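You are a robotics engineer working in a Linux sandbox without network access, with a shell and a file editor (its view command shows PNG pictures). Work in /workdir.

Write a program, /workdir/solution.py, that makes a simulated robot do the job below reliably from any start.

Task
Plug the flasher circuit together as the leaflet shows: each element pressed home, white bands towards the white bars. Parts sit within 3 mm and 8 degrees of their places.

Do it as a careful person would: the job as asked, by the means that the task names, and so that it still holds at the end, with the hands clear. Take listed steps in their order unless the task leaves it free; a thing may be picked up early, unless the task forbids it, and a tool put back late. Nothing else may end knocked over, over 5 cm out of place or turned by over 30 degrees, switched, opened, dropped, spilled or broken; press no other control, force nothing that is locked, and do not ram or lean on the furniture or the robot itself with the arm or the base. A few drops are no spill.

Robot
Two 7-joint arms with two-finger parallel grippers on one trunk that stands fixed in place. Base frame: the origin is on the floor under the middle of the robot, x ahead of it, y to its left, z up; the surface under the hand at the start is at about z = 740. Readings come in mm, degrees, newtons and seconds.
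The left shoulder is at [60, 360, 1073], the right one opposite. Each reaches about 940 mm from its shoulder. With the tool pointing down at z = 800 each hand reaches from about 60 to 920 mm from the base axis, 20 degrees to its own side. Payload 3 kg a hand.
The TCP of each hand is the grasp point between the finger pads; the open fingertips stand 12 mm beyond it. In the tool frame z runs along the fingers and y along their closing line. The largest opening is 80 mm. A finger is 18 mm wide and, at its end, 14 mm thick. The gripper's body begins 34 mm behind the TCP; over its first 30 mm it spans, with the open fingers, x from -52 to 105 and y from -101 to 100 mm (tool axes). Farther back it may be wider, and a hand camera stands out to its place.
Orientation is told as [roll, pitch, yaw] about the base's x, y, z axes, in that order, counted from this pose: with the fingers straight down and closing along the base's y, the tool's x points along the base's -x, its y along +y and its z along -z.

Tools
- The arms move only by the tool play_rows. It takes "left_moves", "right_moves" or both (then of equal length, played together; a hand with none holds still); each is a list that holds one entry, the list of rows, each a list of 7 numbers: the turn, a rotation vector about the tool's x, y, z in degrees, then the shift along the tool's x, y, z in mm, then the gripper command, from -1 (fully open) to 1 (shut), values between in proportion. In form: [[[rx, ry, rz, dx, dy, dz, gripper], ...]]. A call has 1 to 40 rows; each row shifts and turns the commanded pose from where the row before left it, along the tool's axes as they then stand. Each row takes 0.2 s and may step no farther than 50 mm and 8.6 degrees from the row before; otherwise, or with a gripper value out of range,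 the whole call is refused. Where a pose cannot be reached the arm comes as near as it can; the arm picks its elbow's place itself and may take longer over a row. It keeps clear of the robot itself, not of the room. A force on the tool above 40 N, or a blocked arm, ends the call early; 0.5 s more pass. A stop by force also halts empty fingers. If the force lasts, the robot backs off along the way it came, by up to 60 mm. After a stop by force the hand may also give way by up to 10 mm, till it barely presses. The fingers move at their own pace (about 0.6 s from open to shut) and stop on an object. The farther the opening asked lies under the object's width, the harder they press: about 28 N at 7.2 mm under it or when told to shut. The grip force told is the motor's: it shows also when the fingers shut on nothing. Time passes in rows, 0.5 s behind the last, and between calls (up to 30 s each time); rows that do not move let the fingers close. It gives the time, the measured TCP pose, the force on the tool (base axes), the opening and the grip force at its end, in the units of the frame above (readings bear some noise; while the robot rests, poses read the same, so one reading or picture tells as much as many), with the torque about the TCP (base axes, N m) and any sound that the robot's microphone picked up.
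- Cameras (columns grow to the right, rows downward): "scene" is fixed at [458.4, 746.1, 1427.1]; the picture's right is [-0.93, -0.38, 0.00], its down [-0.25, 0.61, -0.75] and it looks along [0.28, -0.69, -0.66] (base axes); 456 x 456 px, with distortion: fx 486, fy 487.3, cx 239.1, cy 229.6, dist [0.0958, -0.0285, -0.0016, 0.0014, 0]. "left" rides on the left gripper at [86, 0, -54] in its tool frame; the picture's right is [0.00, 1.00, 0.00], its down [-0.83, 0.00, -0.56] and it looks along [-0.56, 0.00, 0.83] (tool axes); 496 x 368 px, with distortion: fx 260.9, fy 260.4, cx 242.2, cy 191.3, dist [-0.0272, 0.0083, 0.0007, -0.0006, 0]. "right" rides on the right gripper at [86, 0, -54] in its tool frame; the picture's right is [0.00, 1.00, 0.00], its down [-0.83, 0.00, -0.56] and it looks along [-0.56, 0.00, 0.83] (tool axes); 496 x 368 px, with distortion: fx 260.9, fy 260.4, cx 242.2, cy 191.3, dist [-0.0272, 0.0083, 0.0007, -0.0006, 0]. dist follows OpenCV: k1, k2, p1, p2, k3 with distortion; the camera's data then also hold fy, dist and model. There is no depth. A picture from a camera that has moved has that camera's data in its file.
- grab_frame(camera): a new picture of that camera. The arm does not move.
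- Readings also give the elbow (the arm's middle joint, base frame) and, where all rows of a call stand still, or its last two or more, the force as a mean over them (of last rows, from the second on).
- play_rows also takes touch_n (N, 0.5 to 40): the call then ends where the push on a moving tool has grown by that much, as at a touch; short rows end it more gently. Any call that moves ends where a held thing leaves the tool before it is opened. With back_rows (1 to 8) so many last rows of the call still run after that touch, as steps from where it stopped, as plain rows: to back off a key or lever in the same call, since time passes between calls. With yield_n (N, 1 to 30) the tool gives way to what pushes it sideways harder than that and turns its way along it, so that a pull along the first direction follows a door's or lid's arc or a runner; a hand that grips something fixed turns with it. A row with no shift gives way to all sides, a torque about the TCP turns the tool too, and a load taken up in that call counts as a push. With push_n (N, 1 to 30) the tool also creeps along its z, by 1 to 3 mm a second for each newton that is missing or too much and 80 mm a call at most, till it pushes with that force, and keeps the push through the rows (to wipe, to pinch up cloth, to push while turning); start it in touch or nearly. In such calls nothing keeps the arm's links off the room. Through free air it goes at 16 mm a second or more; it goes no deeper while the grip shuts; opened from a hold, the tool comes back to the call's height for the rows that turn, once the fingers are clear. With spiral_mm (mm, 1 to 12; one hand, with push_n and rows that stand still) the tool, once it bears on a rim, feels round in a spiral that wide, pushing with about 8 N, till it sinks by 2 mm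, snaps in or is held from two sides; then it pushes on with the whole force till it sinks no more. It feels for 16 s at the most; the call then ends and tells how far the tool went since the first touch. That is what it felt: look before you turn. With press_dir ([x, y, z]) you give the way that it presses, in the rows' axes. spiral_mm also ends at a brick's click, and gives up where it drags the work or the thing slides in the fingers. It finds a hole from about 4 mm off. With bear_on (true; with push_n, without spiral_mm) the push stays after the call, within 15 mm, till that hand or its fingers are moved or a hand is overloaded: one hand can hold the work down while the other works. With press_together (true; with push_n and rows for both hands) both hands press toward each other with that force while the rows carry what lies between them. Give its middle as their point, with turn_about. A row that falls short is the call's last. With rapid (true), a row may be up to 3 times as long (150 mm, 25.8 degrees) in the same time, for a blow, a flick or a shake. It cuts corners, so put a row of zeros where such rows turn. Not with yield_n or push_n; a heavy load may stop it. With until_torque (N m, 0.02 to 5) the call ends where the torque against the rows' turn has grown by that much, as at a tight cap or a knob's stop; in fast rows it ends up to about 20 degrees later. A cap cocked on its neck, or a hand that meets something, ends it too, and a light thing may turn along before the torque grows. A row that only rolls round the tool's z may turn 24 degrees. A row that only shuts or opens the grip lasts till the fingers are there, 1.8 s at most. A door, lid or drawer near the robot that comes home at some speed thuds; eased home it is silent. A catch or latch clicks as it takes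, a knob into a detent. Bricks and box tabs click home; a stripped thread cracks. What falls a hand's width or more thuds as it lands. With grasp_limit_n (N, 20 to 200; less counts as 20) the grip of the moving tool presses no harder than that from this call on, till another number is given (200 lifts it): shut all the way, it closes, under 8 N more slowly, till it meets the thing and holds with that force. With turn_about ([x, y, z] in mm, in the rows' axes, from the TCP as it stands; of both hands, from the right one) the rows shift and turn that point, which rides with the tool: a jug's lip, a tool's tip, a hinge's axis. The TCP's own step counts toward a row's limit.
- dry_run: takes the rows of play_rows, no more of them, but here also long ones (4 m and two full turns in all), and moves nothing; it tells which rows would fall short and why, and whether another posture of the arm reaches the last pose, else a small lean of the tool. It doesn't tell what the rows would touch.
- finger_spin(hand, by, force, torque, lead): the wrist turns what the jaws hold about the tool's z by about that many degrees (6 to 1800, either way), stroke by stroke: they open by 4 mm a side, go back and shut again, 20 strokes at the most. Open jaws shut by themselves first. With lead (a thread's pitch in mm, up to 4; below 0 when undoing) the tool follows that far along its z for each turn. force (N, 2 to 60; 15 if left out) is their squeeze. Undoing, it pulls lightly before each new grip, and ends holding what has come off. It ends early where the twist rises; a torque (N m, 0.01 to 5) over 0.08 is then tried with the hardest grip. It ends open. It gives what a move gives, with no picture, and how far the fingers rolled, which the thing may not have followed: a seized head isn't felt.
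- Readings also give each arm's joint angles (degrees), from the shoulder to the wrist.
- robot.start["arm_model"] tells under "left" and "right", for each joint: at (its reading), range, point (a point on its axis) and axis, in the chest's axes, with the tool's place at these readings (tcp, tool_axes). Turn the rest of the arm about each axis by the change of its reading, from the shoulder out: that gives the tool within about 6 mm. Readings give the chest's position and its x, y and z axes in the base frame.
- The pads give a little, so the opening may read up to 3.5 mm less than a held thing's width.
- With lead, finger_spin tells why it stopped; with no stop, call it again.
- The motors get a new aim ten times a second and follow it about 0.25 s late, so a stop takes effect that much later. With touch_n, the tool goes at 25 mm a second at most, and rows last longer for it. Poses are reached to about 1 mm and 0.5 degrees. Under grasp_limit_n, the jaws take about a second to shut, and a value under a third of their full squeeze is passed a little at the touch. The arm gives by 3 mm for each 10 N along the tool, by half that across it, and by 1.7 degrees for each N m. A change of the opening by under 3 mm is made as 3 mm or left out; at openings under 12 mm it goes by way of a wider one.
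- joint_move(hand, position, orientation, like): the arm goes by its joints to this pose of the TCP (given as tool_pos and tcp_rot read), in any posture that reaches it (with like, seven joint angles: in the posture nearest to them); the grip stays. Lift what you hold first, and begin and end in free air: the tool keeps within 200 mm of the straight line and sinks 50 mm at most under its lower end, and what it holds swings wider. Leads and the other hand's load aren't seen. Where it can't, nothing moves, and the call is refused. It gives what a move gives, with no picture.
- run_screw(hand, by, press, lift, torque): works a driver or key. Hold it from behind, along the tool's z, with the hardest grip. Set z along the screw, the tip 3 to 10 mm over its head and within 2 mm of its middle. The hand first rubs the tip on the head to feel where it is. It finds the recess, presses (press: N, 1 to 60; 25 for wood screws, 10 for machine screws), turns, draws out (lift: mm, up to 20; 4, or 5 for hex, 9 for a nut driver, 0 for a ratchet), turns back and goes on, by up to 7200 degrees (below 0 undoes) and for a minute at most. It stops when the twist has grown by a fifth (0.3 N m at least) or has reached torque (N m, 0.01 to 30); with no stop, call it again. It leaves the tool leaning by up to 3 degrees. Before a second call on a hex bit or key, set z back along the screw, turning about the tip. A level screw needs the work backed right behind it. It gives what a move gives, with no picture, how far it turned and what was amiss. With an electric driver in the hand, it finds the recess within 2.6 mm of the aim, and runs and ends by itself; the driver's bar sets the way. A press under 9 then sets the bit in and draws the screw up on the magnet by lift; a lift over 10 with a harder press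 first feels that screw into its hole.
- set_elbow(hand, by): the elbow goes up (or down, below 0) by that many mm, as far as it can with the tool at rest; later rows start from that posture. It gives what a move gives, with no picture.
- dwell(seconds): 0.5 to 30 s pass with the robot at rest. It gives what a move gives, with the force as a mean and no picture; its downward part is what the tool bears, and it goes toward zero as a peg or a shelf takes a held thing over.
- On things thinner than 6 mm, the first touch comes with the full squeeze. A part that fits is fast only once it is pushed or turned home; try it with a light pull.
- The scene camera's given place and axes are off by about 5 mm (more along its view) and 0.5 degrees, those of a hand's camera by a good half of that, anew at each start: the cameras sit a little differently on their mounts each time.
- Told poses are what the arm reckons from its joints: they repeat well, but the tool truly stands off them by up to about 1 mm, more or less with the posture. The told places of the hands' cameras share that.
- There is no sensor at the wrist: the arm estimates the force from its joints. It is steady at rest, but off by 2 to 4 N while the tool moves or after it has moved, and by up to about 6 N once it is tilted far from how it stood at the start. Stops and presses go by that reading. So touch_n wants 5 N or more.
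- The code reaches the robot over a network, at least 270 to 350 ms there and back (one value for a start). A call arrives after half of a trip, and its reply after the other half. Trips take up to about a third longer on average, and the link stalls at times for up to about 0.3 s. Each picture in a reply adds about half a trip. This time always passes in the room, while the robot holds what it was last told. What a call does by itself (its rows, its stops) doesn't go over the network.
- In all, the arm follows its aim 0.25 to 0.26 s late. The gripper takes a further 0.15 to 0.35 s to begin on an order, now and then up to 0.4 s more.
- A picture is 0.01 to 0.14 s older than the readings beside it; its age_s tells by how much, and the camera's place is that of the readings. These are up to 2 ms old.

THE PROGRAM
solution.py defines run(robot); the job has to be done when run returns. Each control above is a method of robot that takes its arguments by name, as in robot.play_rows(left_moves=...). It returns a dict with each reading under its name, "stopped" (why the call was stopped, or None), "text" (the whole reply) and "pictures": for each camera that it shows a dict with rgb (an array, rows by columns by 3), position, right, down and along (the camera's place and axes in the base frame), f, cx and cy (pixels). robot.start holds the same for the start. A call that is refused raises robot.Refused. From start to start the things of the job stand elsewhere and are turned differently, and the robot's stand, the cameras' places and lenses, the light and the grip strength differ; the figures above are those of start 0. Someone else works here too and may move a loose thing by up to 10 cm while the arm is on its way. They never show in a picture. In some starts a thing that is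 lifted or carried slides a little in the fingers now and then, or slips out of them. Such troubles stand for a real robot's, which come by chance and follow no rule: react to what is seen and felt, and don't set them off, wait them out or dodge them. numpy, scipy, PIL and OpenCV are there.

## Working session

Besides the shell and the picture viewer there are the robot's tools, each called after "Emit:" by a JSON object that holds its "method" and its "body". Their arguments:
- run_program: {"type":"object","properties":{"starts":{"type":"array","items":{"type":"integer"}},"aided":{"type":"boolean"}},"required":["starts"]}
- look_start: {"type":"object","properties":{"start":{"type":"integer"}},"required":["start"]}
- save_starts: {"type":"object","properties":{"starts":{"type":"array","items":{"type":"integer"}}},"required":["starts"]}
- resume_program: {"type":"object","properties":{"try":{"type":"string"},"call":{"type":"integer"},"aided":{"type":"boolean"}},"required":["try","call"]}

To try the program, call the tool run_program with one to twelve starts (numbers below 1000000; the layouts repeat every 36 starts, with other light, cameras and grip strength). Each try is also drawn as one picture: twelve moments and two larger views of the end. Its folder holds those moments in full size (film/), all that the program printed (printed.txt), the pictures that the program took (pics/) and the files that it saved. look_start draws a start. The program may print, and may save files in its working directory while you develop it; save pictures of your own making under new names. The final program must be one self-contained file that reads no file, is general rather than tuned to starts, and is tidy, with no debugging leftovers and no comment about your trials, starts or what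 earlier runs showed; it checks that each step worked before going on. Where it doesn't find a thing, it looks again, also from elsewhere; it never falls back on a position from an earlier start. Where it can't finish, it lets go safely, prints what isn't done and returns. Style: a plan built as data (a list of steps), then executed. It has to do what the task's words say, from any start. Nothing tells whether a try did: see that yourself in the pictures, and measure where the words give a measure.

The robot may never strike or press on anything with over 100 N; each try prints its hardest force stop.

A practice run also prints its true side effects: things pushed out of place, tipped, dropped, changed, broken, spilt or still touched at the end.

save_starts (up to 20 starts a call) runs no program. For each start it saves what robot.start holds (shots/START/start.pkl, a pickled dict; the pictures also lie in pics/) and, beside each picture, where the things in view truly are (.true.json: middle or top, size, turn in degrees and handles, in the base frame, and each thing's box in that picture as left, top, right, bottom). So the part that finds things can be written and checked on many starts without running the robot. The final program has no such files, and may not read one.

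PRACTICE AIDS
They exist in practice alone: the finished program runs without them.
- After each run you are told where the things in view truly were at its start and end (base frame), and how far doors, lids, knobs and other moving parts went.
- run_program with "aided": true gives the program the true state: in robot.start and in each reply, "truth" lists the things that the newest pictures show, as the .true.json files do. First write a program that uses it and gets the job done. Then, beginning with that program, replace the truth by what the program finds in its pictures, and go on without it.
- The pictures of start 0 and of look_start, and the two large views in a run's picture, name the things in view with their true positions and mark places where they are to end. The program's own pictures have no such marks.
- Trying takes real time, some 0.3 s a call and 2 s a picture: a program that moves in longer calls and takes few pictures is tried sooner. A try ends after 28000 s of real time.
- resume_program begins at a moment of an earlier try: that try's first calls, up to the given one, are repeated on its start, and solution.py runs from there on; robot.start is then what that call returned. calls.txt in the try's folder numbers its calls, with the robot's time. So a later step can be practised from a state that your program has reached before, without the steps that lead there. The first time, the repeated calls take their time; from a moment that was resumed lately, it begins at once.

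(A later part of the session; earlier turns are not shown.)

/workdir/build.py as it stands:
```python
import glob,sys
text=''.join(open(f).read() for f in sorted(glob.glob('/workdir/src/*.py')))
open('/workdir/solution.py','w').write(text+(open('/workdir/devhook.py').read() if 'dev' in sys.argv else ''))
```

```bash
cd /workdir; python build.py; wc -l solution.py; awk 'length>130' solution.py | wc -l; grep -n "pickle\|open(\|/workdir\|_dump\|truth" solution.py; python -m pyflakes solution.py 2>&1 | head; sed -n 1,400p solution.py
```

```text
1998 solution.py
0
python3.13: No module named pyflakes
"""Plugs the flasher circuit together in the leaflet's order.

The hand cameras are calibrated on the board's sockets, every element is found by fitting its
shape to several pictures, and a small planner chooses how to bring it upright into the hand
that reaches its place: directly, from hand to hand, or by way of the free table.
Lengths are in mm; poses are 4 x 4 matrices in the base frame.
"""
from dataclasses import dataclass, replace
from functools import cache
from itertools import product

import cv2
import numpy as np
from scipy.optimize import least_squares
from scipy.spatial.transform import Rotation

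# ---------------------------------------------------------------- poses

X, Y, Z = np.eye(3)
DOWN = np.diag([-1.0, 1.0, -1.0])


class Trouble(Exception):
    """A step did not go as it should."""


def pose(rot=None, at=(0, 0, 0)):
    out = np.eye(4)
    if rot is not None:
        out[:3, :3] = rot
    out[:3, 3] = at
    return out


def shift(*at):
    return pose(None, np.ravel(at))


def turn(axis, degrees):
    return pose(Rotation.from_rotvec(np.asarray(axis) * degrees, degrees=True).as_matrix())


def nudge(step):
    """The pose for a shift (mm) and a rotation vector (degrees)."""
    return pose(cv2.Rodrigues(np.radians(step[3:6]))[0], step[:3])


def difference(a, b):
    """The step, in a's axes, that leads from pose a to pose b."""
    d = inv(a) @ b
    return np.r_[d[:3, 3], Rotation.from_matrix(d[:3, :3]).as_rotvec(degrees=True)]


def within(a, b, mm, degrees):
    """Are these poses no farther apart than that?"""
    step = difference(a, b)
    return norm(step[:3]) < mm and norm(step[3:]) < degrees


def inv(T):
    return np.linalg.inv(T)


def apply(T, points):
    return points @ T[..., :3, :3].swapaxes(-1, -2) + (T[..., None, :3, 3] if T.ndim > 2 else T[:3, 3])


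def unit(v):
    return v / (np.linalg.norm(v, axis=-1, keepdims=True) + 1e-12)


def tool_pose(at, rpy):
    return pose(Rotation.from_euler("xyz", rpy, degrees=True).as_matrix() @ DOWN, at)


def norm(v):
    return np.linalg.norm(v, axis=-1)


# ---------------------------------------------------------------- boxes
# A box is the 4 x 4 matrix that maps the cube from -1 to 1 onto it.

CORNERS = np.array([[i, j, k] for i in (-1, 1) for j in (-1, 1) for k in (-1, 1)], float)


def box(*spans):
    """The box with these (from, to) spans in x, y and z; one number spans both ways."""
    spans = np.array([(-s, s) if np.isscalar(s) else s for s in spans], float)
    return pose(np.diag(np.ptp(spans, axis=1) / 2), spans.mean(1))


def lowest(poses, shape):
    """The height of the lowest corner of the shape (some boxes) in these poses."""
    return apply(poses, apply(shape, CORNERS).reshape(-1, 3))[..., 2].min(-1)


def gaps(a, b):
    """How far boxes a and b (broadcast against each other) are apart at least; below 0 they overlap."""
    a, b = np.broadcast_arrays(a, b)
    sides_a, sides_b = a[..., :3, :3].swapaxes(-1, -2), b[..., :3, :3].swapaxes(-1, -2)
    both = np.concatenate([sides_a, sides_b], -2)
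    crossed = np.cross(sides_a[..., :, None, :], sides_b[..., None, :, :]).reshape(*a.shape[:-2], 9, 3)
    axes = unit(np.concatenate([both, crossed + 1e-6 * sides_a[..., [0] * 9, :]], -2))
    apart = abs(axes @ (a[..., :3, 3:] - b[..., :3, 3:]))[..., 0]
    return (apart - abs(axes @ both.swapaxes(-1, -2)).sum(-1)).max(-1)


def clearance(poses, shape, obstacles, enough=10.0):
    """How far the shape (some boxes) stays from the obstacles in each of these poses, up to enough."""
    moved, out = poses[:, None] @ shape, np.full(len(poses), enough)
    if not moved.size:
        return out
    middle, reach = moved[..., :3, 3], abs(moved[..., :3, :3]).sum(-1)
    low, high = middle - reach - enough, middle + reach + enough
    least, most = low.min((0, 1)), high.max((0, 1))
    for obstacle in obstacles:
        centre, size = obstacle[:3, 3], abs(obstacle[:3, :3]).sum(-1)
        if (least < centre + size).all() and (most > centre - size).all():
            n, m = np.nonzero(((low < centre + size) & (high > centre - size)).all(-1))
            np.minimum.at(out, n, gaps(moved[n, m], obstacle))
    return out


def cast(origin, rays, boxes):
    """For each ray the distance to the first box that it meets, and that box's index (-1: none)."""
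    depth, index = np.full(rays.shape[:-1], 1e4, np.float32), np.full(rays.shape[:-1], -1)
    flat = np.moveaxis(rays, -1, 0).astype(np.float32)
    for k, back in enumerate(inv(boxes).astype(np.float32)):
        near, far = np.float32(0), depth
        for start, row in zip(apply(back, np.float32(origin)), back[:3, :3]):
            pace = 1 / (np.tensordot(row, flat, 1) + np.float32(1e-12))
            near, far = np.maximum(near, -start * pace - abs(pace)), np.minimum(far, -start * pace + abs(pace))
        hit = near < far
        depth[hit], index[hit] = near[hit], k
    return depth, index


# ---------------------------------------------------------------- the arms' kinematics

class Chain:
    """An arm's joints, from the model that the robot gives. Works on many postures at once."""

    def __init__(self, start, side):
        model = start["arm_model"][side]
        chest = pose(np.array(start["chest axes"]).T, start["chest position"])
        self.zero = np.radians(model["at"])
        self.low, self.high = np.radians(model["range"]).T
        self.axes = unit(np.array(model["axis"]) @ chest[:3, :3].T)
        self.points = apply(chest, np.array(model["point"]))
        self.tool = chest @ pose(Rotation.from_matrix(np.array(model["tool_axes"]).T).as_matrix(), model["tcp"])
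        self.cross = np.array([np.cross(np.eye(3), a) for a in self.axes])
        self.sense = np.sign(self.axes[0, 2])

    def forward(self, q):
        """Tool poses, joint axes and joint places."""
        rot, at, axes, points = np.tile(np.eye(3), (len(q), 1, 1)), np.zeros((len(q), 3)), [], []
        for j, K in enumerate(self.cross):
            angle = (q[:, j] - self.zero[j])[:, None, None]
            points.append(rot @ self.points[j] + at)
            axes.append(rot @ self.axes[j])
            rot = rot @ (np.eye(3) + np.sin(angle) * K + (1 - np.cos(angle)) * (K @ K))
            at = points[-1] - rot @ self.points[j]
        T = np.tile(np.eye(4), (len(q), 1, 1))
        T[:, :3, :3], T[:, :3, 3] = rot, at
        return T @ self.tool, np.stack(axes, 1), np.stack(points, 1)

    def follow(self, q, goals, rounds=8, ease=0.0):
        """Goes from postures q to the goals by least joint motion; ease relaxes the elbow too."""
        low, high = self.low + np.radians([4, 4, 4, 27, 4, 6, 4]), self.high - np.radians([4, 4, 4, 16, 4, 4, 4])
        for k in range(rounds + 1):
            T, axes, points = self.forward(q)
            spin = Rotation.from_matrix(goals[:, :3, :3] @ T[:, :3, :3].swapaxes(1, 2)).as_rotvec()
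            error = np.c_[(goals[:, :3, 3] - T[:, :3, 3]) / 300, spin]
            if k == rounds:
                return q, norm(error) < 0.002
            J = np.concatenate([np.cross(axes, T[:, None, :3, 3] - points) / 300, axes], 2)
            pull = np.zeros_like(q)
            if k < rounds - 6:
                edge = np.clip(low + 0.35 - q, 0, None) - np.clip(q - high + 0.35, 0, None)
                pull = ease * (2 * edge * [1, 1, 1, 0, 1, 1, 1] - q * [0, 0, 0.6, 0, 0.1, 0, 0])
            want = error - np.einsum("nji,nj->ni", J, pull)
            gain = np.linalg.solve(J.swapaxes(1, 2) @ J + 1e-4 * np.eye(6), want[..., None])
            step = (J @ gain)[..., 0] + pull
            step /= np.maximum(1, abs(step).max(1, keepdims=True) / 0.35)
            q = np.clip(q + step, low, high)

    def solve(self, goals):
        """An easy posture for each goal, and its strain (inf where it is out of reach)."""
        goals = np.asarray(goals).reshape(-1, 4, 4)
        if not len(goals):
            return np.zeros((0, 7)), np.zeros(0)
        out = goals[:, :3, 3] - 150 * goals[:, :3, 2] - self.points[0]
        q = np.tile(np.radians([0.0, 25, 0, 110, 0, 55, 0]), (len(goals), 1))
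        q[:, 0] = self.sense * np.arctan2(out[:, 1], out[:, 0])
        rest = self.forward(q)[0][:, :3, :3].swapaxes(1, 2) @ goals[:, :3, :3]
        q[:, 6] = np.arctan2(rest[:, 1, 0] - rest[:, 0, 1], rest[:, 0, 0] + rest[:, 1, 1])
        q[:, 6] *= np.sign(self.axes[6] @ self.tool[:3, 2])
        middle = (self.low[6] + self.high[6]) / 2
        q[:, 6] = (q[:, 6] - middle + np.pi) % (2 * np.pi) - np.pi + middle
        other = q.copy()
        other[:, 6] -= 2 * np.pi * np.sign(q[:, 6] - middle)
        q, reached = self.follow(np.clip(np.r_[q, other], self.low, self.high), np.r_[goals, goals], 30, 0.5)
        strain = np.where(reached, self.strain(q), np.inf).reshape(2, -1)
        best = strain.argmin(0) * len(goals) + np.arange(len(goals))
        return q[best], strain.ravel()[best]

    def overreach(self, tools):
        """By about how much the arm is too short for these tool poses, whatever its last joint's range."""
        upper, lower = norm(np.diff(self.points[[0, 3, 5]], axis=0))
        behind = (self.tool[:3, 3] - self.points[5]) @ self.tool[:3, 2]
        beside = norm(np.cross(self.tool[:3, 3] - self.points[5], self.tool[:3, 2]))
        out = tools[:, :3, 3] - behind * tools[:, :3, 2] - self.points[0]
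        return np.hypot((out * tools[:, :3, 2]).sum(1), norm(np.cross(out, tools[:, :3, 2])) - beside) - (upper + lower - 4)

    def balls(self, q):
        """Balls (middles and radii) that fill the arm from the elbow to the flange."""
        T, _, points = self.forward(q)
        forearm = [points[:, 3] + share * (points[:, 5] - points[:, 3]) for share in (0, 0.25, 0.5, 0.75, 1)]
        wrist = [T[:, :3, 3] - back * T[:, :3, 2] for back in (215, 170, 125)]
        return np.stack(forearm + wrist, 1), np.array([80, 70, 70, 75, 65, 58, 58, 55])

    def room(self, q, obstacles):
        """How far the arm stays from these boxes in each posture."""
        middles, radii = self.balls(q)
        half = norm(obstacles[:, :3, :3].swapaxes(1, 2))
        local = apply(inv(obstacles), middles.reshape(-1, 3)) * half[:, None]
        return (norm(np.maximum(abs(local) - half[:, None], 0)).min(0).reshape(middles.shape[:2]) - radii).min(1)

    def strain(self, q):
        room = np.degrees(np.minimum(q - self.low - np.radians([0, 0, 0, 24, 0, 0, 0]), self.high - q))
        return (np.clip(1 - room / 30, 0, None) ** 2).sum(1) + 0.1 * q[:, 2] ** 2


# ---------------------------------------------------------------- pictures

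MOUNT = pose(np.array([[0, 1, 0], [-0.8276, 0, -0.5613], [-0.5613, 0, 0.8276]]).T, (86, 0, -54))


class View:
    """A picture, freed of distortion, with the camera's pose as told and as calibrated."""

    def __init__(self, picture):
        self.focal = np.array([picture["f"], picture.get("fy", picture["f"])], float)
        self.centre = np.array([picture["cx"], picture["cy"]], float)
        self.size = np.array(np.shape(picture["rgb"])[1::-1])
        K = np.r_[np.c_[np.diag(self.focal), self.centre], [Z]]
        maps = cv2.initUndistortRectifyMap(K, np.array(picture.get("dist", np.zeros(5)), float), None, K,
                                           tuple(map(int, self.size)), cv2.CV_32FC1)
        self.rgb = cv2.remap(np.ascontiguousarray(picture["rgb"], np.uint8), *maps, cv2.INTER_CUBIC,
                             borderMode=cv2.BORDER_REPLICATE)
        self.camera = pose(np.array([picture[k] for k in ("right", "down", "along")]).T, picture["position"])
        self.tool = None
        self.hands = np.zeros((0, 4, 4))

    def project(self, points, camera=None):
        camera = self.camera if camera is None else camera
        local = (points - camera[:3, 3]) @ camera[:3, :3]
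        return local[..., :2] / np.maximum(local[..., 2:], 1.0) * self.focal + self.centre

    def rays(self, pixels):
        flat = (pixels - self.centre) / self.focal
        return unit(flat @ self.camera[:3, :2].T + self.camera[:3, 2])

    def inside(self, pixels, border=2):
        return ((pixels >= border) & (pixels <= self.size - 1 - border)).all(-1)


def sample(image, pixels, mode=cv2.INTER_LINEAR):
    """The image's values at pixel places of any shape."""
    flat = pixels.reshape(-1, 2).astype(np.float32)
    count = len(flat)
    flat = np.r_[flat, np.zeros((-count % 512, 2), np.float32)].reshape(-1, 512, 2)
    values = cv2.remap(image, flat, None, mode, borderMode=cv2.BORDER_REPLICATE)
    return values.reshape(-1, *image.shape[2:])[:count].reshape(pixels.shape[:-1] + image.shape[2:])


# ---------------------------------------------------------------- the gripper

SIDES = ("left", "right")
OTHER = dict(zip(SIDES, SIDES[::-1]))
OUTWARD = dict(zip(SIDES, (1, -1)))
STROKE = 60.0
FORK = 26.0  # An opening that passes either side of a rail and of an element's pins.
FINGER = np.array([box(9, (0, 15), (-10, 12)), box(10, (0, 19), (-22, -10)), box(11, (0, 26), (-36, -22))])
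PALM = np.array([box(21, 104, (-60, -33)), box(32, 104, (-100, -60)), box((-55, -28), 19, (-84, -42)),
                 box((20, 80), 13, (-100, -60)), shift(90, 0, -66) @ turn(Y, -31) @ box(14, 14, 19)])


def fingers(gap):
    """Both fingers in the tool's frame, for one opening or several."""
    one = FINGER + np.multiply.outer(gap, np.outer([0, 0.5, 0, 0], [0, 0, 0, 1]))[..., None, :, :]
    return np.concatenate([one, np.diag([-1.0, -1, 1, 1]) @ one], -3)


def gripper(gap, stroke=0.0):
    """The whole hand, or the room that it needs to come so far along its fingers."""
    both = fingers(gap)
    boxes = np.concatenate([both, np.broadcast_to(PALM, (*both.shape[:-3], *PALM.shape))], -3)
    boxes[..., :-1, 2, 2] += stroke / 2
    boxes[..., :-1, 2, 3] -= stroke / 2
    return boxes


def bite(gap):
    """The room that the hand needs to come round a thing and to shut on it."""
    boxes = gripper(gap, STROKE)
    for tip, sign in ((0, 1), (len(FINGER), -1)):
        boxes[..., tip, 1, 1] += sign * gap / 4
        boxes[..., tip, 1, 3] -= sign * gap / 4
    return boxes


# ---------------------------------------------------------------- the kit

PIN = 13.0


@dataclass(frozen=True, eq=False)
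class Kind:
    """An element's looks. Its frame lies in the body's middle: x towards the band, z away from the pins."""
    name: str
    colour: tuple
    cap: tuple = (0, 0, 0)
    banded: bool = False
    size: tuple = (36, 18, 18)
    pins: tuple = (-9.5, 9.5)

    @property
    def half(self):
        return np.array(self.size) / 2

    @property
    def body(self):
        return box(*self.half)

    @property
    def boxes(self):
        top = self.half[2]
        cap = [box(self.cap[0] / 2, self.cap[1] / 2, (top, top + self.cap[2]))] if self.cap[2] else []
        return np.array([self.body, box(11.5, 2, (-top - PIN, -top))] + cap)


LINK = Kind("link", (230, 228, 223), (20, 2, 0), size=(31, 12, 18))
YELLOW = Kind("yellow resistor", (240, 199, 76), (20, 4, 4))
ORANGE = Kind("orange resistor", (238, 142, 66), (20, 4, 4))
CAPACITOR = Kind("capacitor", (74, 117, 203), (18, 7, 9))
TRANSISTOR = Kind("transistor", (65, 65, 64), (8, 8, 7), True, pins=(-9.5, 0, 9.5))
RED = Kind("red lamp", (205, 72, 64), (8, 8, 10), True)
GREEN = Kind("green lamp", (86, 180, 105), (8, 8, 10), True)
KEY = Kind("key", (72, 157, 153), (11, 11, 7))
FUSE = Kind("fuse", (168, 174, 176), (20, 5, 5))
SUPPLY = Kind("supply", (113, 80, 146), banded=True, size=(54, 28, 20))
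DIODE = Kind("diode", (137, 95, 69), (20, 4, 4), True)

# The leaflet's steps: what goes where on the board (x ahead, y to the left), and which way its band points.
LEAFLET = [
    (LINK, 80, -45, 90), (LINK, -78, -45, 90),
    (YELLOW, 48, 25, 0), (YELLOW, 48, -115, 0),
    (ORANGE, 48, -22, 0), (ORANGE, 48, -68, 0),
    (CAPACITOR, -22, -10, 90), (CAPACITOR, -22, -80, 90),
    (TRANSISTOR, -54, 25, 0), (TRANSISTOR, -54, -115, 0),
    (RED, 2, 25, 0), (GREEN, 2, -115, 0),
    (KEY, 78, 70, 90), (FUSE, 48, 112, 0),
    (SUPPLY, -14, 112, 0), (DIODE, -78, 70, 90),
]
KINDS = list(dict.fromkeys(kind for kind, *_ in LEAFLET))
SOCKETS = np.array([apply(shift(x, y, 0) @ turn(Z, yaw), pin * X) for kind, x, y, yaw in LEAFLET for pin in kind.pins])

# What stands round the board, in the board's frame (its origin is the middle of its top).
BOARD_TOP, TABLE, MAT, RAIL_TOP = 770.0, -30.0, -24.0, -10.0
RAILS, RAIL_ENDS = (-275, -200, 200, 275), (-126.5, 153.5)
SURROUNDINGS = [
    ("table", box((-430, 700), 1200, (-130, TABLE))),
    ("mat", box((-150, 170), 340, (-130, MAT))),
    ("board", box(98, 140, (-130, 0))),
    *[("rail", box(RAIL_ENDS, (y + d - 3, y + d + 3), (-60, RAIL_TOP))) for y in RAILS for d in (-5.5, 5.5)],
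    ("leaflet", shift(182, 0, TABLE) @ turn(Y, 25) @ box((0, 10), 209, (0, 325))),
    ("leaflet", box((215, 330), 209, (TABLE, 30))),
    ("cloth", box((-150, 95), (368, 700), (TABLE, -2))),
    ("tray", box((-157, 136), (-620, -371), (TABLE, 42))),
]


# ---------------------------------------------------------------- the board

def ring_kernel(step):
    r = step * np.hypot(*np.mgrid[-round(7 / step):round(7 / step) + 1, -round(7 / step):round(7 / step) + 1])
    ring, rest = (r > 2.6) & (r < 4.2), (r < 2) | ((r > 5) & (r < 6))
    return cv2.GaussianBlur(np.float32(ring / ring.sum() - rest / rest.sum()), (0, 0), 0.4 / step)


def flatten(view, plane, xs, ys):
    """How bright the view shows a grid on a plane (on a log scale), and where it shows it at all."""
    pixels = view.project(apply(plane, np.stack(np.meshgrid(xs, ys, [0.0], indexing="ij"), -1)[:, :, 0]))
    return np.log(sample(view.rgb.min(2).astype(np.float32), pixels) + 10), view.inside(pixels)


def find_board(views):
    """The board's pose to a few mm from its pattern of bright rings, or None."""
    plane, step = shift(0, 0, BOARD_TOP), 2.0
```

```bash
cd /workdir; rm -rf src_040; cp -r src src_040; cp solution.py solution_040.py
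```

```text
(no output)
```

Emit:
{"method": "run_program", "body": {"starts": [181,187,191,192,193,198,200,201,202,203,211,214]}}

```text
start 181: the program ran to its end; ended at 1430 s after 663 calls; force stops 0; side effects: none; picture: runs/041_start181/film.png
truly, at the start (base frame, mm): supply block middle [861.0, 216.0, 760.0], turned -41.0 degrees; fuse element middle [727.0, -192.0, 755.0], turned -107.0 degrees; key element middle [584.0, 149.0, 752.0], turned -170.0 degrees; diode element middle [800.0, -374.0, 752.0], turned -155.0 degrees; small resistor element middle [587.0, 12.0, 753.0], turned -158.0 degrees; small resistor element middle [794.0, -225.0, 765.0], turned -90.0 degrees; large resistor element middle [792.0, 142.0, 755.0], turned 121.0 degrees; large resistor element middle [727.0, -260.0, 755.0], turned -54.0 degrees; red lamp element middle [617.0, -180.0, 755.0], turned 91.0 degrees; green lamp element middle [726.0, 175.0, 768.0], turned -90.0 degrees; capacitor element middle [729.0, 222.0, 755.0], turned 95.0 degrees; capacitor element middle [882.0, 40.0, 755.0], turned 85.0 degrees; transistor element middle [826.0, -310.0, 767.0], turned 177.0 degrees; transistor element middle [893.0, 120.0, 755.0], turned -144.0 degrees; link plug middle [727.0, 285.0, 752.0], turned 120.0 degrees; link plug middle [593.0, 99.0, 750.0], turned 40.0 degrees
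truly, at the end (base frame, mm): supply block middle [736.0, 87.0, 774.0], turned -90.0 degrees; fuse element middle [798.0, 87.0, 775.0], turned 90.0 degrees; key element middle [828.0, 45.0, 776.0], turned 89.0 degrees; diode element middle [672.0, 46.0, 775.0], turned -90.0 degrees; small resistor element middle [797.0, -140.0, 775.0], turned 90.0 degrees; small resistor element middle [797.0, 0.0, 775.0], turned -90.0 degrees; large resistor element middle [797.0, -47.0, 775.0], turned -90.0 degrees; large resistor element middle [797.0, -93.0, 775.0], turned 90.0 degrees; red lamp element middle [751.0, 0.0, 778.0], turned -90.0 degrees; green lamp element middle [751.0, -140.0, 778.0], turned -90.0 degrees; capacitor element middle [727.0, -35.0, 777.0], turned -90.0 degrees; capacitor element middle [727.0, -105.0, 777.0], turned 90.0 degrees; transistor element middle [695.0, 1.0, 776.0], turned -90.0 degrees; transistor element middle [695.0, -139.0, 776.0], turned -90.0 degrees; link plug middle [671.0, -69.0, 773.0], turned -90.0 degrees; link plug middle [829.0, -70.0, 773.0], turned -90.0 degrees
  link, right hand: pick, lay
  link, right hand: pick, pass, pass, plug
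  link, left hand: pick, lay
  link, right hand: pick, pass, plug
  the link is not in the fingers
  link, right hand: pick, pass, plug
  yellow resistor, right hand: pick, plug
  yellow resistor, left hand: pick, pass, plug
  orange resistor, left hand: pick, lay
  orange resistor, left hand: pick, pass, plug
  orange resistor, right hand: pick, lay
  orange resistor, left hand: pick, pass, plug
  capacitor, left hand: pick, lay
  capacitor, left hand: pick, pass, plug
  capacitor, left hand: pick, lay
  capacitor, left hand: pick, pass, plug
  transistor, right hand: pick, plug
  the transistor does not lie as expected
  transistor, right hand: pick, plug
  transistor, left hand: pick, lay
  transistor, left hand: pick, pass, plug
  red lamp, right hand: pick, pass, plug
  green lamp, left hand: pick, plug
  key, right hand: pick, pass, plug
  fuse, right hand: pick, lay
  fuse, right hand: pick, pass, plug
  supply, left hand: pick, pass, plug
  diode, right hand: pick, lay
  diode, right hand: pick, pass, plug
All elements are pressed home.

start 187: the program ran to its end; ended at 1326 s after 596 calls; force stops 0; side effects: none; picture: runs/041_start187/film.png
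truly, at the start (base frame, mm): supply block middle [778.0, 293.0, 764.0], turned 139.0 degrees; fuse element middle [626.0, -175.0, 766.0], turned 90.0 degrees; key element middle [584.0, 268.0, 755.0], turned 78.0 degrees; diode element middle [755.0, -242.0, 765.0], turned 45.0 degrees; small resistor element middle [410.0, 151.0, 749.0], turned -72.0 degrees; small resistor element middle [713.0, -206.0, 755.0], turned 107.0 degrees; large resistor element middle [694.0, 225.0, 765.0], turned -90.0 degrees; large resistor element middle [730.0, -303.0, 755.0], turned -119.0 degrees; red lamp element middle [544.0, -217.0, 755.0], turned 33.0 degrees; green lamp element middle [626.0, 225.0, 768.0], turned -90.0 degrees; capacitor element middle [651.0, 334.0, 755.0], turned 106.0 degrees; capacitor element middle [768.0, -175.0, 767.0], turned 0.0 degrees; transistor element middle [661.0, -299.0, 755.0], turned -130.0 degrees; transistor element middle [789.0, 147.0, 755.0], turned 62.0 degrees; link plug middle [642.0, 264.0, 752.0], turned 99.0 degrees; link plug middle [520.0, -297.0, 752.0], turned 173.0 degrees
truly, at the end (base frame, mm): supply block middle [635.0, 137.0, 774.0], turned -90.0 degrees; fuse element middle [697.0, 137.0, 775.0], turned 90.0 degrees; key element middle [727.0, 95.0, 776.0], turned -90.0 degrees; diode element middle [571.0, 95.0, 775.0], turned -90.0 degrees; small resistor element middle [697.0, 50.0, 775.0], turned 90.0 degrees; small resistor element middle [697.0, -90.0, 775.0], turned -90.0 degrees; large resistor element middle [697.0, 3.0, 775.0], turned -90.0 degrees; large resistor element middle [697.0, -43.0, 775.0], turned 90.0 degrees; red lamp element middle [651.0, 50.0, 778.0], turned -90.0 degrees;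 green lamp element middle [651.0, -90.0, 778.0], turned -90.0 degrees; capacitor element middle [627.0, -55.0, 777.0], turned 90.0 degrees; capacitor element middle [627.0, 15.0, 777.0], turned 90.0 degrees; transistor element middle [595.0, -90.0, 776.0], turned -90.0 degrees; transistor element middle [595.0, 50.0, 776.0], turned -90.0 degrees; link plug middle [571.0, -20.0, 773.0], turned -90.0 degrees; link plug middle [729.0, -20.0, 773.0], turned -90.0 degrees
  link, right hand: pick, lay
  link, right hand: pick, pass, plug
  the link does not lie as expected
  link, right hand: pick, pass, plug
  link, left hand: pick, lay
  link, left hand: pick, pass, plug
  yellow resistor, right hand: pick, pass, plug
  yellow resistor, right hand: pick, pass, plug
  orange resistor, left hand: pick, plug
  orange resistor, right hand: pick, lay
  orange resistor, left hand: pick, pass, plug
  capacitor, right hand: pick, plug
  the capacitor does not lie as expected
  capacitor, right hand: pick, plug
  capacitor, left hand: pick, lay
  capacitor, left hand: pick, pass, plug
  transistor, left hand: pick, lay
  transistor, right hand: pick, pass, plug
  transistor, right hand: pick, lay
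  transistor, left hand: pick, pass, plug
  red lamp, right hand: pick, lay
  red lamp, right hand: pick, pass, plug
  green lamp, left hand: pick, plug
  key, left hand: pick, lay
  key, right hand: pick, pass, plug
  fuse, right hand: pick, plug
  supply, left hand: pick, plug
  diode, right hand: pick, plug
All elements are pressed home.

start 191: the program ran to its end; ended at 1554 s after 675 calls; force stops 0; side effects: none; picture: runs/041_start191/film.png
truly, at the start (base frame, mm): supply block middle [771.0, 436.0, 760.0], turned -167.0 degrees; fuse element middle [676.0, -75.0, 766.0], turned 90.0 degrees; key element middle [467.0, 294.0, 749.0], turned -74.0 degrees; diode element middle [744.0, -150.0, 765.0], turned -180.0 degrees; small resistor element middle [587.0, 409.0, 765.0], turned -8.0 degrees; small resistor element middle [766.0, -67.0, 765.0], turned -161.0 degrees; large resistor element middle [744.0, 325.0, 765.0], turned -90.0 degrees; large resistor element middle [748.0, -226.0, 756.0], turned -100.0 degrees; red lamp element middle [618.0, -205.0, 755.0], turned -69.0 degrees; green lamp element middle [841.0, 218.0, 755.0], turned -32.0 degrees; capacitor element middle [684.0, 364.0, 755.0], turned -174.0 degrees; capacitor element middle [838.0, 14.0, 755.0], turned 102.0 degrees; transistor element middle [704.0, -196.0, 755.0], turned -173.0 degrees; transistor element middle [819.0, 314.0, 767.0], turned -3.0 degrees; link plug middle [685.0, 436.0, 752.0], turned -89.0 degrees; link plug middle [538.0, 188.0, 750.0], turned -21.0 degrees
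truly, at the end (base frame, mm): supply block middle [685.0, 236.0, 774.0], turned -90.0 degrees; fuse element middle [747.0, 236.0, 775.0], turned -90.0 degrees; key element middle [777.0, 194.0, 776.0], turned 91.0 degrees; diode element middle [621.0, 194.0, 775.0], turned -90.0 degrees; small resistor element middle [747.0, 149.0, 775.0], turned 90.0 degrees; small resistor element middle [747.0, 9.0, 775.0], turned 90.0 degrees; large resistor element middle [747.0, 102.0, 775.0], turned 90.0 degrees; large resistor element middle [747.0, 56.0, 775.0], turned -90.0 degrees; red lamp element middle [701.0, 149.0, 778.0], turned -90.0 degrees; green lamp element middle [701.0, 9.0, 778.0], turned -90.0 degrees; capacitor element middle [677.0, 114.0, 777.0], turned 90.0 degrees; capacitor element middle [677.0, 44.0, 777.0], turned 90.0 degrees; transistor element middle [645.0, 9.0, 776.0], turned -89.0 degrees; transistor element middle [645.0, 149.0, 776.0], turned -90.0 degrees; link plug middle [621.0, 79.0, 773.0], turned 90.0 degrees; link plug middle [779.0, 79.0, 773.0], turned 90.0 degrees
  link, left hand: pick, lay
  link, right hand: pick, pass, plug
  link, left hand: pick, lay
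  link, left hand: pick, pass, plug
  yellow resistor, left hand: pick, plug
  yellow resistor, right hand: pick, plug
  orange resistor, left hand: pick, plug
  orange resistor, right hand: pick, lay
  orange resistor, right hand: pick, pass, plug
  capacitor, left hand: pick, pass, plug
  capacitor, left hand: pick, lay
  capacitor, left hand: pick, pass, plug
  transistor, left hand: pick, plug
  the left arm was stopped on its way: stopped (left hand): the held thing left the tool; the commanded pose is now the measured one
  the transistor is not in the fingers
  transistor, left hand: pick, lay
  transistor, right hand: pick, pass, plug
  transistor, right hand: pick, lay
  transistor, right hand: pick, pass, plug
  red lamp, right hand: pick, lay
  red lamp, right hand: pick, pass, plug
  green lamp, left hand: pick, pass, plug
  key, left hand: pick, lay
  key, right hand: pick, pass, plug
  fuse, left hand: pick, plug
  supply, left hand: pick, pass, plug
  diode, right hand: pick, plug
All elements are pressed home.

start 192: the program ran to its end; ended at 1330 s after 610 calls; force stops 0; side effects: none; picture: runs/041_start192/film.png
truly, at the start (base frame, mm): supply block middle [830.0, 237.0, 760.0], turned 109.0 degrees; fuse element middle [676.0, -275.0, 766.0], turned 90.0 degrees; key element middle [420.0, 206.0, 749.0], turned -162.0 degrees; diode element middle [868.0, -375.0, 755.0], turned -81.0 degrees; small resistor element middle [453.0, -60.0, 749.0], turned 73.0 degrees; small resistor element middle [744.0, -275.0, 765.0], turned -90.0 degrees; large resistor element middle [744.0, 125.0, 765.0], turned -90.0 degrees; large resistor element middle [644.0, -313.0, 755.0], turned -119.0 degrees; red lamp element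 middle [597.0, -401.0, 755.0], turned -117.0 degrees; green lamp element middle [676.0, 125.0, 768.0], turned -90.0 degrees; capacitor element middle [816.0, 157.0, 755.0], turned -40.0 degrees; capacitor element middle [844.0, -106.0, 755.0], turned -172.0 degrees; transistor element middle [766.0, -317.0, 755.0], turned 94.0 degrees; transistor element middle [843.0, -52.0, 755.0], turned -160.0 degrees; link plug middle [707.0, 231.0, 752.0], turned 107.0 degrees; link plug middle [570.0, -131.0, 752.0], turned -175.0 degrees
truly, at the end (base frame, mm): supply block middle [685.0, 36.0, 774.0], turned -90.0 degrees; fuse element middle [747.0, 36.0, 775.0], turned -90.0 degrees; key element middle [777.0, -6.0, 776.0], turned 90.0 degrees; diode element middle [621.0, -5.0, 775.0], turned -91.0 degrees; small resistor element middle [746.0, -191.0, 775.0], turned 90.0 degrees; small resistor element middle [747.0, -51.0, 775.0], turned 90.0 degrees; large resistor element middle [746.0, -98.0, 775.0], turned 90.0 degrees; large resistor element middle [746.0, -144.0, 775.0], turned 89.0 degrees; red lamp element middle [701.0, -51.0, 778.0], turned -90.0 degrees; green lamp element middle [700.0, -191.0, 778.0], turned -90.0 degrees; capacitor element middle [676.0, -86.0, 777.0], turned -90.0 degrees; capacitor element middle [676.0, -156.0, 777.0], turned -91.0 degrees; transistor element middle [645.0, -50.0, 776.0], turned -90.0 degrees; transistor element middle [644.0, -190.0, 776.0], turned -91.0 degrees; link plug middle [778.0, -121.0, 773.0], turned 90.0 degrees; link plug middle [620.0, -120.0, 773.0], turned -90.0 degrees
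  link, left hand: pick, lay
  link, left hand: pick, pass, plug
  link, right hand: pick, lay
  link, left hand: pick, pass, plug
  yellow resistor, right hand: pick, plug
  yellow resistor, left hand: pick, pass, plug
  orange resistor, left hand: pick, plug
  orange resistor, right hand: pick, pass, plug
  capacitor, left hand: pick, lay
  capacitor, left hand: pick, pass, plug
  capacitor, right hand: pick, lay
  capacitor, left hand: pick, pass, plug
  transistor, right hand: pick, pass, plug
  transistor, right hand: pick, lay
  transistor, left hand: pick, pass, plug
  red lamp, right hand: pick, lay
  red lamp, left hand: pick, pass, plug
  green lamp, right hand: pick, plug
  key, left hand: pick, pass, plug
  fuse, right hand: pick, plug
  supply, left hand: pick, lay
  supply, right hand: pick, pass, plug
  diode, right hand: pick, lay
  diode, right hand: pick, pass, plug
All elements are pressed home.

start 193: the program ran to its end; ended at 1568 s after 718 calls; force stops 1, the hardest at 40 N; side effects: none; picture: runs/041_start193/film.png
truly, at the start (base frame, mm): supply block middle [718.0, 336.0, 760.0], turned 59.0 degrees; fuse element middle [652.0, -141.0, 755.0], turned -29.0 degrees; key element middle [457.0, 49.0, 749.0], turned -171.0 degrees; diode element middle [691.0, -216.0, 755.0], turned -51.0 degrees; small resistor element middle [462.0, 306.0, 749.0], turned 11.0 degrees; small resistor element middle [780.0, 40.0, 755.0], turned 163.0 degrees; large resistor element middle [693.0, 259.0, 755.0], turned -133.0 degrees; large resistor element middle [756.0, -218.0, 755.0], turned 84.0 degrees; red lamp element middle [460.0, -121.0, 749.0], turned 54.0 degrees; green lamp element middle [626.0, 225.0,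 768.0], turned -90.0 degrees; capacitor element middle [626.0, 300.0, 767.0], turned 0.0 degrees; capacitor element middle [724.0, -140.0, 755.0], turned -120.0 degrees; transistor element middle [830.0, -274.0, 753.0], turned 0.0 degrees; transistor element middle [782.0, 193.0, 755.0], turned -87.0 degrees; link plug middle [819.0, 245.0, 754.0], turned -91.0 degrees; link plug middle [547.0, -221.0, 752.0], turned 20.0 degrees
truly, at the end (base frame, mm): supply block middle [634.0, 135.0, 774.0], turned -90.0 degrees; fuse element middle [696.0, 134.0, 775.0], turned 90.0 degrees; key element middle [726.0, 92.0, 776.0], turned -90.0 degrees; diode element middle [570.0, 93.0, 775.0], turned -91.0 degrees; small resistor element middle [696.0, 47.0, 775.0], turned 90.0 degrees; small resistor element middle [695.0, -93.0, 775.0], turned 90.0 degrees; large resistor element middle [695.0, -46.0, 775.0], turned -90.0 degrees; large resistor element middle [696.0, 0.0, 775.0], turned 90.0 degrees; red lamp element middle [650.0, 48.0, 778.0], turned -90.0 degrees; green lamp element middle [649.0, -92.0, 778.0], turned -90.0 degrees; capacitor element middle [626.0, 13.0, 777.0], turned 90.0 degrees; capacitor element middle [625.0, -57.0, 777.0], turned 89.0 degrees; transistor element middle [594.0, 48.0, 776.0], turned -91.0 degrees; transistor element middle [593.0, -92.0, 776.0], turned -91.0 degrees; link plug middle [569.0, -22.0, 773.0], turned -90.0 degrees; link plug middle [727.0, -23.0, 773.0], turned 90.0 degrees
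  link, right hand: pick, lay
  link, left hand: pick, pass, plug
  link, left hand: pick, lay
  link, left hand: pick, pass, plug
  yellow resistor, left hand: pick, pass, plug
  yellow resistor, left hand: pick, lay
  yellow resistor, left hand: pick, pass, plug
  orange resistor, right hand: pick, pass, plug
  orange resistor, left hand: pick, lay
  the orange resistor is not in the fingers
  orange resistor, left hand: pick, lay
  orange resistor, right hand: pick, pass, plug
  capacitor, left hand: pick, plug
  capacitor, right hand: pick, lay
  the fingers did not get round the capacitor
  capacitor, right hand: pick, lay
  capacitor, left hand: pick, pass, plug
  transistor, right hand: pick, lay
  transistor, left hand: pick, pass, plug
  transistor, left hand: pick, lay
  transistor, left hand: pick, pass, plug
  red lamp, left hand: pick, pass, plug
  green lamp, left hand: pick, plug
  key, right hand: pick, pass, plug
  fuse, right hand: pick, lay
  fuse, right hand: pick, pass, plug
  supply, left hand: pick, pass, plug
  the left arm was stopped on its way: stopped (left hand): the held thing left the tool; the commanded pose is now the measured one
  supply, left hand: pick, pass, plug
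  diode, right hand: pick, lay
  diode, right hand: pick, pass, plug
All elements are pressed home.

start 198: the program ran to its end; ended at 1582 s after 699 calls; force stops 0; side effects: none; picture: runs/041_start198/film.png
truly, at the start (base frame, mm): supply block middle [760.0, 417.0, 764.0], turned 121.0 degrees; fuse element middle [670.0, -40.0, 755.0], turned 172.0 degrees; key element middle [483.0, 462.0, 749.0], turned -75.0 degrees; diode element middle [807.0, -114.0, 755.0], turned 24.0 degrees; small resistor element middle [492.0, 162.0, 749.0], turned -16.0 degrees; small resistor element middle [839.0, 83.0, 755.0], turned -39.0 degrees; large resistor element middle [740.0, 292.0, 755.0], turned -27.0 degrees; large resistor element middle [822.0, -220.0, 754.0], turned -90.0 degrees; red lamp element middle [567.0, 15.0, 755.0], turned -176.0 degrees; green lamp element middle [676.0, 325.0, 768.0], turned -90.0 degrees; capacitor element middle [840.0, 432.0, 755.0], turned 163.0 degrees; capacitor element middle [818.0, -75.0, 767.0], turned 0.0 degrees; transistor element middle [730.0, -190.0, 755.0], turned 6.0 degrees; transistor element middle [833.0, 21.0, 755.0], turned 114.0 degrees; link plug middle [846.0, 268.0, 752.0], turned -71.0 degrees; link plug middle [561.0, -69.0, 752.0], turned -75.0 degrees
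truly, at the end (base frame, mm): supply block middle [685.0, 237.0, 774.0], turned -90.0 degrees; fuse element middle [747.0, 237.0, 775.0], turned -90.0 degrees; key element middle [777.0, 195.0, 776.0], turned -90.0 degrees; diode element middle [621.0, 195.0, 775.0], turned -90.0 degrees; small resistor element middle [747.0, 150.0, 775.0], turned -90.0 degrees; small resistor element middle [747.0, 10.0, 775.0], turned 90.0 degrees; large resistor element middle [747.0, 57.0, 775.0], turned -90.0 degrees; large resistor element middle [747.0, 103.0, 775.0], turned 90.0 degrees; red lamp element middle [701.0, 150.0, 778.0], turned -90.0 degrees; green lamp element middle [701.0, 10.0, 778.0], turned -90.0 degrees; capacitor element middle [677.0, 45.0, 777.0], turned -91.0 degrees; capacitor element middle [677.0, 115.0, 777.0], turned 90.0 degrees; transistor element middle [645.0, 150.0, 776.0], turned -90.0 degrees; transistor element middle [645.0, 10.0, 776.0], turned -90.0 degrees; link plug middle [621.0, 80.0, 773.0], turned 90.0 degrees; link plug middle [779.0, 80.0, 773.0], turned -90.0 degrees
  link, right hand: pick, pass, plug
  link, left hand: pick, lay
  link, left hand: pick, pass, plug
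  yellow resistor, right hand: pick, pass, plug
  yellow resistor, left hand: pick, lay
  yellow resistor, left hand: pick, pass, plug
  orange resistor, right hand: pick, lay
  orange resistor, right hand: pick, pass, plug
  orange resistor, left hand: pick, lay
  orange resistor, right hand: pick, pass, plug
  capacitor, right hand: pick, plug
  capacitor, left hand: pick, lay
  capacitor, right hand: pick, pass, plug
  transistor, right hand: pick, lay
  transistor, right hand: pick, pass, plug
  transistor, right hand: pick, lay
  transistor, left hand: pick, pass, plug
  red lamp, left hand: pick, lay
  red lamp, right hand: pick, pass, plug
  green lamp, left hand: pick, plug
  key, left hand: pick, lay
  key, right hand: pick, pass, plug
  fuse, left hand: pick, lay
  fuse, right hand: pick, pass, plug
  supply, left hand: pick, plug
  the supply does not lie as expected
  supply, left hand: pick, plug
  supply, right hand: pick, pass, plug
  diode, right hand: pick, pass, plug
All elements are pressed home.

start 200: the program ran to its end; ended at 1531 s after 723 calls; force stops 0; side effects: none; picture: runs/041_start200/film.png
truly, at the start (base frame, mm): supply block middle [876.0, 363.0, 757.0], turned -138.0 degrees; fuse element middle [844.0, 52.0, 755.0], turned 19.0 degrees; key element middle [556.0, 88.0, 755.0], turned 126.0 degrees; diode element middle [663.0, -252.0, 755.0], turned -165.0 degrees; small resistor element middle [561.0, 210.0, 755.0], turned 172.0 degrees; small resistor element middle [836.0, -21.0, 755.0], turned 127.0 degrees; large resistor element middle [835.0, 176.0, 755.0], turned -18.0 degrees; large resistor element middle [676.0, -200.0, 765.0], turned -90.0 degrees; red lamp element middle [477.0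, -30.0, 749.0], turned -165.0 degrees; green lamp element middle [666.0, 245.0, 755.0], turned 125.0 degrees; capacitor element middle [808.0, 385.0, 755.0], turned -163.0 degrees; capacitor element middle [818.0, -125.0, 767.0], turned 0.0 degrees; transistor element middle [786.0, -231.0, 755.0], turned 109.0 degrees; transistor element middle [792.0, 246.0, 755.0], turned 142.0 degrees; link plug middle [736.0, 305.0, 752.0], turned -84.0 degrees; link plug middle [514.0, -136.0, 746.0], turned 170.0 degrees
truly, at the end (base frame, mm): supply block middle [685.0, 187.0, 774.0], turned -90.0 degrees; fuse element middle [747.0, 187.0, 775.0], turned -90.0 degrees; key element middle [777.0, 145.0, 776.0], turned 90.0 degrees; diode element middle [621.0, 145.0, 775.0], turned -90.0 degrees; small resistor element middle [747.0, 100.0, 775.0], turned 90.0 degrees; small resistor element middle [746.0, -40.0, 775.0], turned -90.0 degrees; large resistor element middle [747.0, 7.0, 775.0], turned -90.0 degrees; large resistor element middle [747.0, 53.0, 775.0], turned -90.0 degrees; red lamp element middle [701.0, 100.0, 778.0], turned -90.0 degrees; green lamp element middle [700.0, -40.0, 778.0], turned -90.0 degrees; capacitor element middle [677.0, -5.0, 777.0], turned -90.0 degrees; capacitor element middle [677.0, 65.0, 777.0], turned 90.0 degrees; transistor element middle [645.0, 100.0, 776.0], turned -90.0 degrees; transistor element middle [644.0, -40.0, 776.0], turned -90.0 degrees; link plug middle [621.0, 30.0, 773.0], turned 90.0 degrees; link plug middle [779.0, 30.0, 773.0], turned -90.0 degrees
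  link, right hand: pick, lay
  the link does not lie as expected
  link, right hand: pick, lay
  link, right hand: pick, pass, plug
  link, left hand: pick, lay
  link, right hand: pick, pass, plug
  yellow resistor, left hand: pick, pass, plug
  the yellow resistor is not in the fingers
  yellow resistor, left hand: pick, plug
  yellow resistor, right hand: pick, lay
  yellow resistor, left hand: pick, pass, plug
  orange resistor, right hand: pick, pass, pass, plug
  orange resistor, left hand: pick, lay
  orange resistor, right hand: pick, pass, plug
  capacitor, right hand: pick, plug
  capacitor, left hand: pick, pass, plug
  transistor, right hand: pick, pass, plug
  transistor, right hand: pick, pass, plug
  transistor, left hand: pick, lay
  transistor, right hand: pick, pass, plug
  red lamp, right hand: pick, pass, plug
  green lamp, left hand: pick, lay
  green lamp, right hand: pick, pass, plug
  key, right hand: pick, pass, plug
  fuse, left hand: pick, lay
  fuse, right hand: pick, pass, plug
  supply, left hand: pick, lay
  supply, right hand: pick, pass, plug
  diode, right hand: pick, lay
  diode, right hand: pick, pass, plug
All elements are pressed home.

start 201: the program ran to its end; ended at 1257 s after 611 calls; force stops 0; side effects: none; picture: runs/041_start201/film.png
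truly, at the start (base frame, mm): supply block middle [676.0, 235.0, 760.0], turned -116.0 degrees; fuse element middle [596.0, -308.0, 755.0], turned 66.0 degrees; key element middle [391.0, 215.0, 749.0], turned 164.0 degrees; diode element middle [751.0, -344.0, 765.0], turned 140.0 degrees; small resistor element middle [447.0, -100.0, 749.0], turned -18.0 degrees; small resistor element middle [756.0, -268.0, 765.0], turned -39.0 degrees; large resistor element middle [694.0, 125.0, 765.0], turned -90.0 degrees; large resistor element middle [682.0, -403.0, 755.0], turned -62.0 degrees; red lamp element middle [531.0, -322.0, 755.0], turned 177.0 degrees; green lamp element middle [642.0, 96.0, 755.0], turned 21.0 degrees; capacitor element middle [608.0, 235.0, 755.0], turned 99.0 degrees; capacitor element middle [682.0, -242.0, 755.0], turned -179.0 degrees; transistor element middle [634.0, -412.0, 755.0], turned -99.0 degrees; transistor element middle [789.0, 114.0, 766.0], turned -90.0 degrees; link plug middle [816.0, 247.0, 752.0], turned 40.0 degrees; link plug middle [449.0, -14.0, 746.0], turned -87.0 degrees
truly, at the end (base frame, mm): supply block middle [635.0, 36.0, 774.0], turned -91.0 degrees; fuse element middle [697.0, 35.0, 775.0], turned 90.0 degrees; key element middle [727.0, -7.0, 776.0], turned -90.0 degrees; diode element middle [571.0, -6.0, 775.0], turned -91.0 degrees; small resistor element middle [695.0, -192.0, 775.0], turned 90.0 degrees; small resistor element middle [697.0, -52.0, 775.0], turned -90.0 degrees; large resistor element middle [696.0, -99.0, 775.0], turned 90.0 degrees; large resistor element middle [696.0, -145.0, 775.0], turned -91.0 degrees; red lamp element middle [651.0, -51.0, 778.0], turned -90.0 degrees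; green lamp element middle [649.0, -191.0, 778.0], turned -91.0 degrees; capacitor element middle [626.0, -156.0, 777.0], turned -91.0 degrees; capacitor element middle [626.0, -86.0, 777.0], turned 89.0 degrees; transistor element middle [593.0, -191.0, 776.0], turned -91.0 degrees; transistor element middle [595.0, -51.0, 776.0], turned -91.0 degrees; link plug middle [570.0, -121.0, 773.0], turned -91.0 degrees; link plug middle [728.0, -122.0, 773.0], turned 90.0 degrees
  link, left hand: pick, lay
  link, left hand: pick, pass, plug
  link, left hand: pick, pass, plug
  yellow resistor, right hand: pick, plug
  yellow resistor, left hand: pick, pass, plug
  orange resistor, left hand: pick, plug
  orange resistor, right hand: pick, lay
  orange resistor, left hand: pick, pass, plug
  capacitor, right hand: pick, pass, plug
  capacitor, left hand: pick, lay
  capacitor, left hand: pick, pass, plug
  transistor, left hand: pick, plug
  the transistor does not lie as expected
  transistor, left hand: pick, lay
  transistor, left hand: pick, pass, plug
  transistor, right hand: pick, lay
  transistor, left hand: pick, pass, plug
  red lamp, right hand: pick, lay
  red lamp, right hand: pick, pass, plug
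  green lamp, left hand: pick, lay
  green lamp, left hand: pick, pass, plug
  key, left hand: pick, pass, plug
  fuse, right hand: pick, pass, plug
  supply, left hand: pick, pass, plug
  diode, right hand: pick, plug
All elements are pressed home.

start 202: the program ran to its end; ended at 1439 s after 643 calls; force stops 0; side effects: none; picture: runs/041_start202/film.png
truly, at the start (base frame, mm): supply block middle [822.0, 216.0, 760.0], turned 0.0 degrees; fuse element middle [731.0, -193.0, 755.0], turned 101.0 degrees; key element middle [445.0, 275.0, 749.0], turned 39.0 degrees; diode element middle [802.0, -339.0, 755.0], turned -163.0 degrees; small resistor element middle [577.0, 164.0, 765.0], turned 1.0 degrees; small resistor element middle [613.0, -195.0, 755.0], turned -135.0 degrees; large resistor element middle [680.0, 186.0, 765.0], turned -2.0 degrees; large resistor element middle [679.0, -268.0, 755.0], turned 145.0 degrees; red lamp element middle [491.0, -352.0, 753.0], turned 180.0 degrees; green lamp element middle [618.0, 139.0, 755.0], turned 2.0 degrees; capacitor element middle [610.0, 282.0, 755.0], turned 144.0 degrees; capacitor element middle [768.0, -225.0, 767.0], turned 0.0 degrees; transistor element middle [749.0, -267.0, 755.0], turned 79.0 degrees; transistor element middle [660.0, 140.0, 755.0], turned 99.0 degrees; link plug middle [618.0, 219.0, 752.0], turned 15.0 degrees; link plug middle [515.0, -275.0, 752.0], turned -89.0 degrees
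truly, at the end (base frame, mm): supply block middle [635.0, 87.0, 774.0], turned -90.0 degrees; fuse element middle [697.0, 87.0, 775.0], turned 90.0 degrees; key element middle [727.0, 45.0, 776.0], turned -90.0 degrees; diode element middle [571.0, 45.0, 775.0], turned -90.0 degrees; small resistor element middle [697.0, 0.0, 775.0], turned -90.0 degrees; small resistor element middle [697.0, -140.0, 775.0], turned -90.0 degrees; large resistor element middle [697.0, -47.0, 775.0], turned 90.0 degrees; large resistor element middle [697.0, -93.0, 775.0], turned 90.0 degrees; red lamp element middle [651.0, 0.0, 778.0], turned -90.0 degrees; green lamp element middle [651.0, -140.0, 778.0], turned -90.0 degrees; capacitor element middle [627.0, -105.0, 777.0], turned 90.0 degrees; capacitor element middle [627.0, -35.0, 777.0], turned 90.0 degrees; transistor element middle [595.0, 0.0, 776.0], turned -90.0 degrees; transistor element middle [595.0, -140.0, 776.0], turned -90.0 degrees; link plug middle [729.0, -70.0, 773.0], turned 90.0 degrees; link plug middle [571.0, -70.0, 773.0], turned -90.0 degrees
  link, left hand: pick, pass, plug
  link, right hand: pick, pass, plug
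  yellow resistor, left hand: pick, plug
  yellow resistor, right hand: pick, lay
  yellow resistor, left hand: pick, pass, plug
  orange resistor, left hand: pick, plug
  the orange resistor does not lie as expected
  orange resistor, left hand: pick, plug
  orange resistor, right hand: pick, lay
  orange resistor, left hand: pick, pass, plug
  capacitor, right hand: pick, plug
  capacitor, left hand: pick, lay
  capacitor, left hand: pick, pass, plug
  transistor, right hand: pick, pass, plug
  green lamp, left hand: pick, lay
  transistor, left hand: pick, pass, plug
  red lamp, right hand: pick, lay
  red lamp, right hand: pick, pass, plug
  green lamp, left hand: pick, pass, plug
  key, left hand: pick, lay
  key, right hand: pick, pass, plug
  fuse, right hand: pick, pass, plug
  supply, left hand: pick, pass, plug
  diode, right hand: pick, lay
  diode, right hand: pick, pass, plug
All elements are pressed home.

start 203: the program ran to its end; ended at 1545 s after 715 calls; force stops 0; side effects: none; picture: runs/041_start203/film.png
truly, at the start (base frame, mm): supply block middle [818.0, 204.0, 762.0], turned -90.0 degrees; fuse element middle [836.0, -88.0, 755.0], turned 43.0 degrees; key element middle [488.0, 226.0, 749.0], turned 45.0 degrees; diode element middle [769.0, -367.0, 755.0], turned -174.0 degrees; small resistor element middle [619.0, 278.0, 755.0], turned -158.0 degrees; small resistor element middle [834.0, -144.0, 755.0], turned 120.0 degrees; large resistor element middle [744.0, 175.0, 765.0], turned -90.0 degrees; large resistor element middle [755.0, -259.0, 755.0], turned 85.0 degrees; red lamp element middle [495.0, -286.0, 749.0], turned 74.0 degrees; green lamp element middle [843.0, -15.0, 755.0], turned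 -45.0 degrees; capacitor element middle [827.0, 288.0, 755.0], turned -15.0 degrees; capacitor element middle [814.0, -192.0, 755.0], turned -114.0 degrees; transistor element middle [695.0, -344.0, 755.0], turned -156.0 degrees; transistor element middle [806.0, 147.0, 755.0], turned -93.0 degrees; link plug middle [683.0, 206.0, 752.0], turned 70.0 degrees; link plug middle [600.0, -292.0, 763.0], turned -75.0 degrees
truly, at the end (base frame, mm): supply block middle [685.0, 88.0, 774.0], turned -90.0 degrees; fuse element middle [747.0, 87.0, 775.0], turned 90.0 degrees; key element middle [777.0, 45.0, 776.0], turned -90.0 degrees; diode element middle [621.0, 46.0, 775.0], turned -90.0 degrees; small resistor element middle [746.0, 0.0, 775.0], turned -90.0 degrees; small resistor element middle [745.0, -140.0, 775.0], turned 90.0 degrees; large resistor element middle [746.0, -47.0, 775.0], turned 90.0 degrees; large resistor element middle [746.0, -93.0, 775.0], turned -90.0 degrees; red lamp element middle [700.0, 1.0, 778.0], turned -90.0 degrees; green lamp element middle [699.0, -139.0, 778.0], turned -90.0 degrees; capacitor element middle [676.0, -34.0, 777.0], turned 89.0 degrees; capacitor element middle [675.0, -104.0, 777.0], turned -90.0 degrees; transistor element middle [643.0, -139.0, 776.0], turned -90.0 degrees; transistor element middle [644.0, 1.0, 776.0], turned -90.0 degrees; link plug middle [620.0, -69.0, 773.0], turned -91.0 degrees; link plug middle [778.0, -70.0, 773.0], turned 89.0 degrees
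  green lamp, left hand: pick, lay
  link, right hand: pick, plug
  link, left hand: pick, lay
  link, right hand: pick, pass, plug
  link, right hand: pick, pass, plug
  yellow resistor, left hand: pick, lay
  yellow resistor, right hand: pick, pass, plug
  yellow resistor, right hand: pick, lay
  yellow resistor, left hand: pick, pass, plug
  the yellow resistor does not lie as expected
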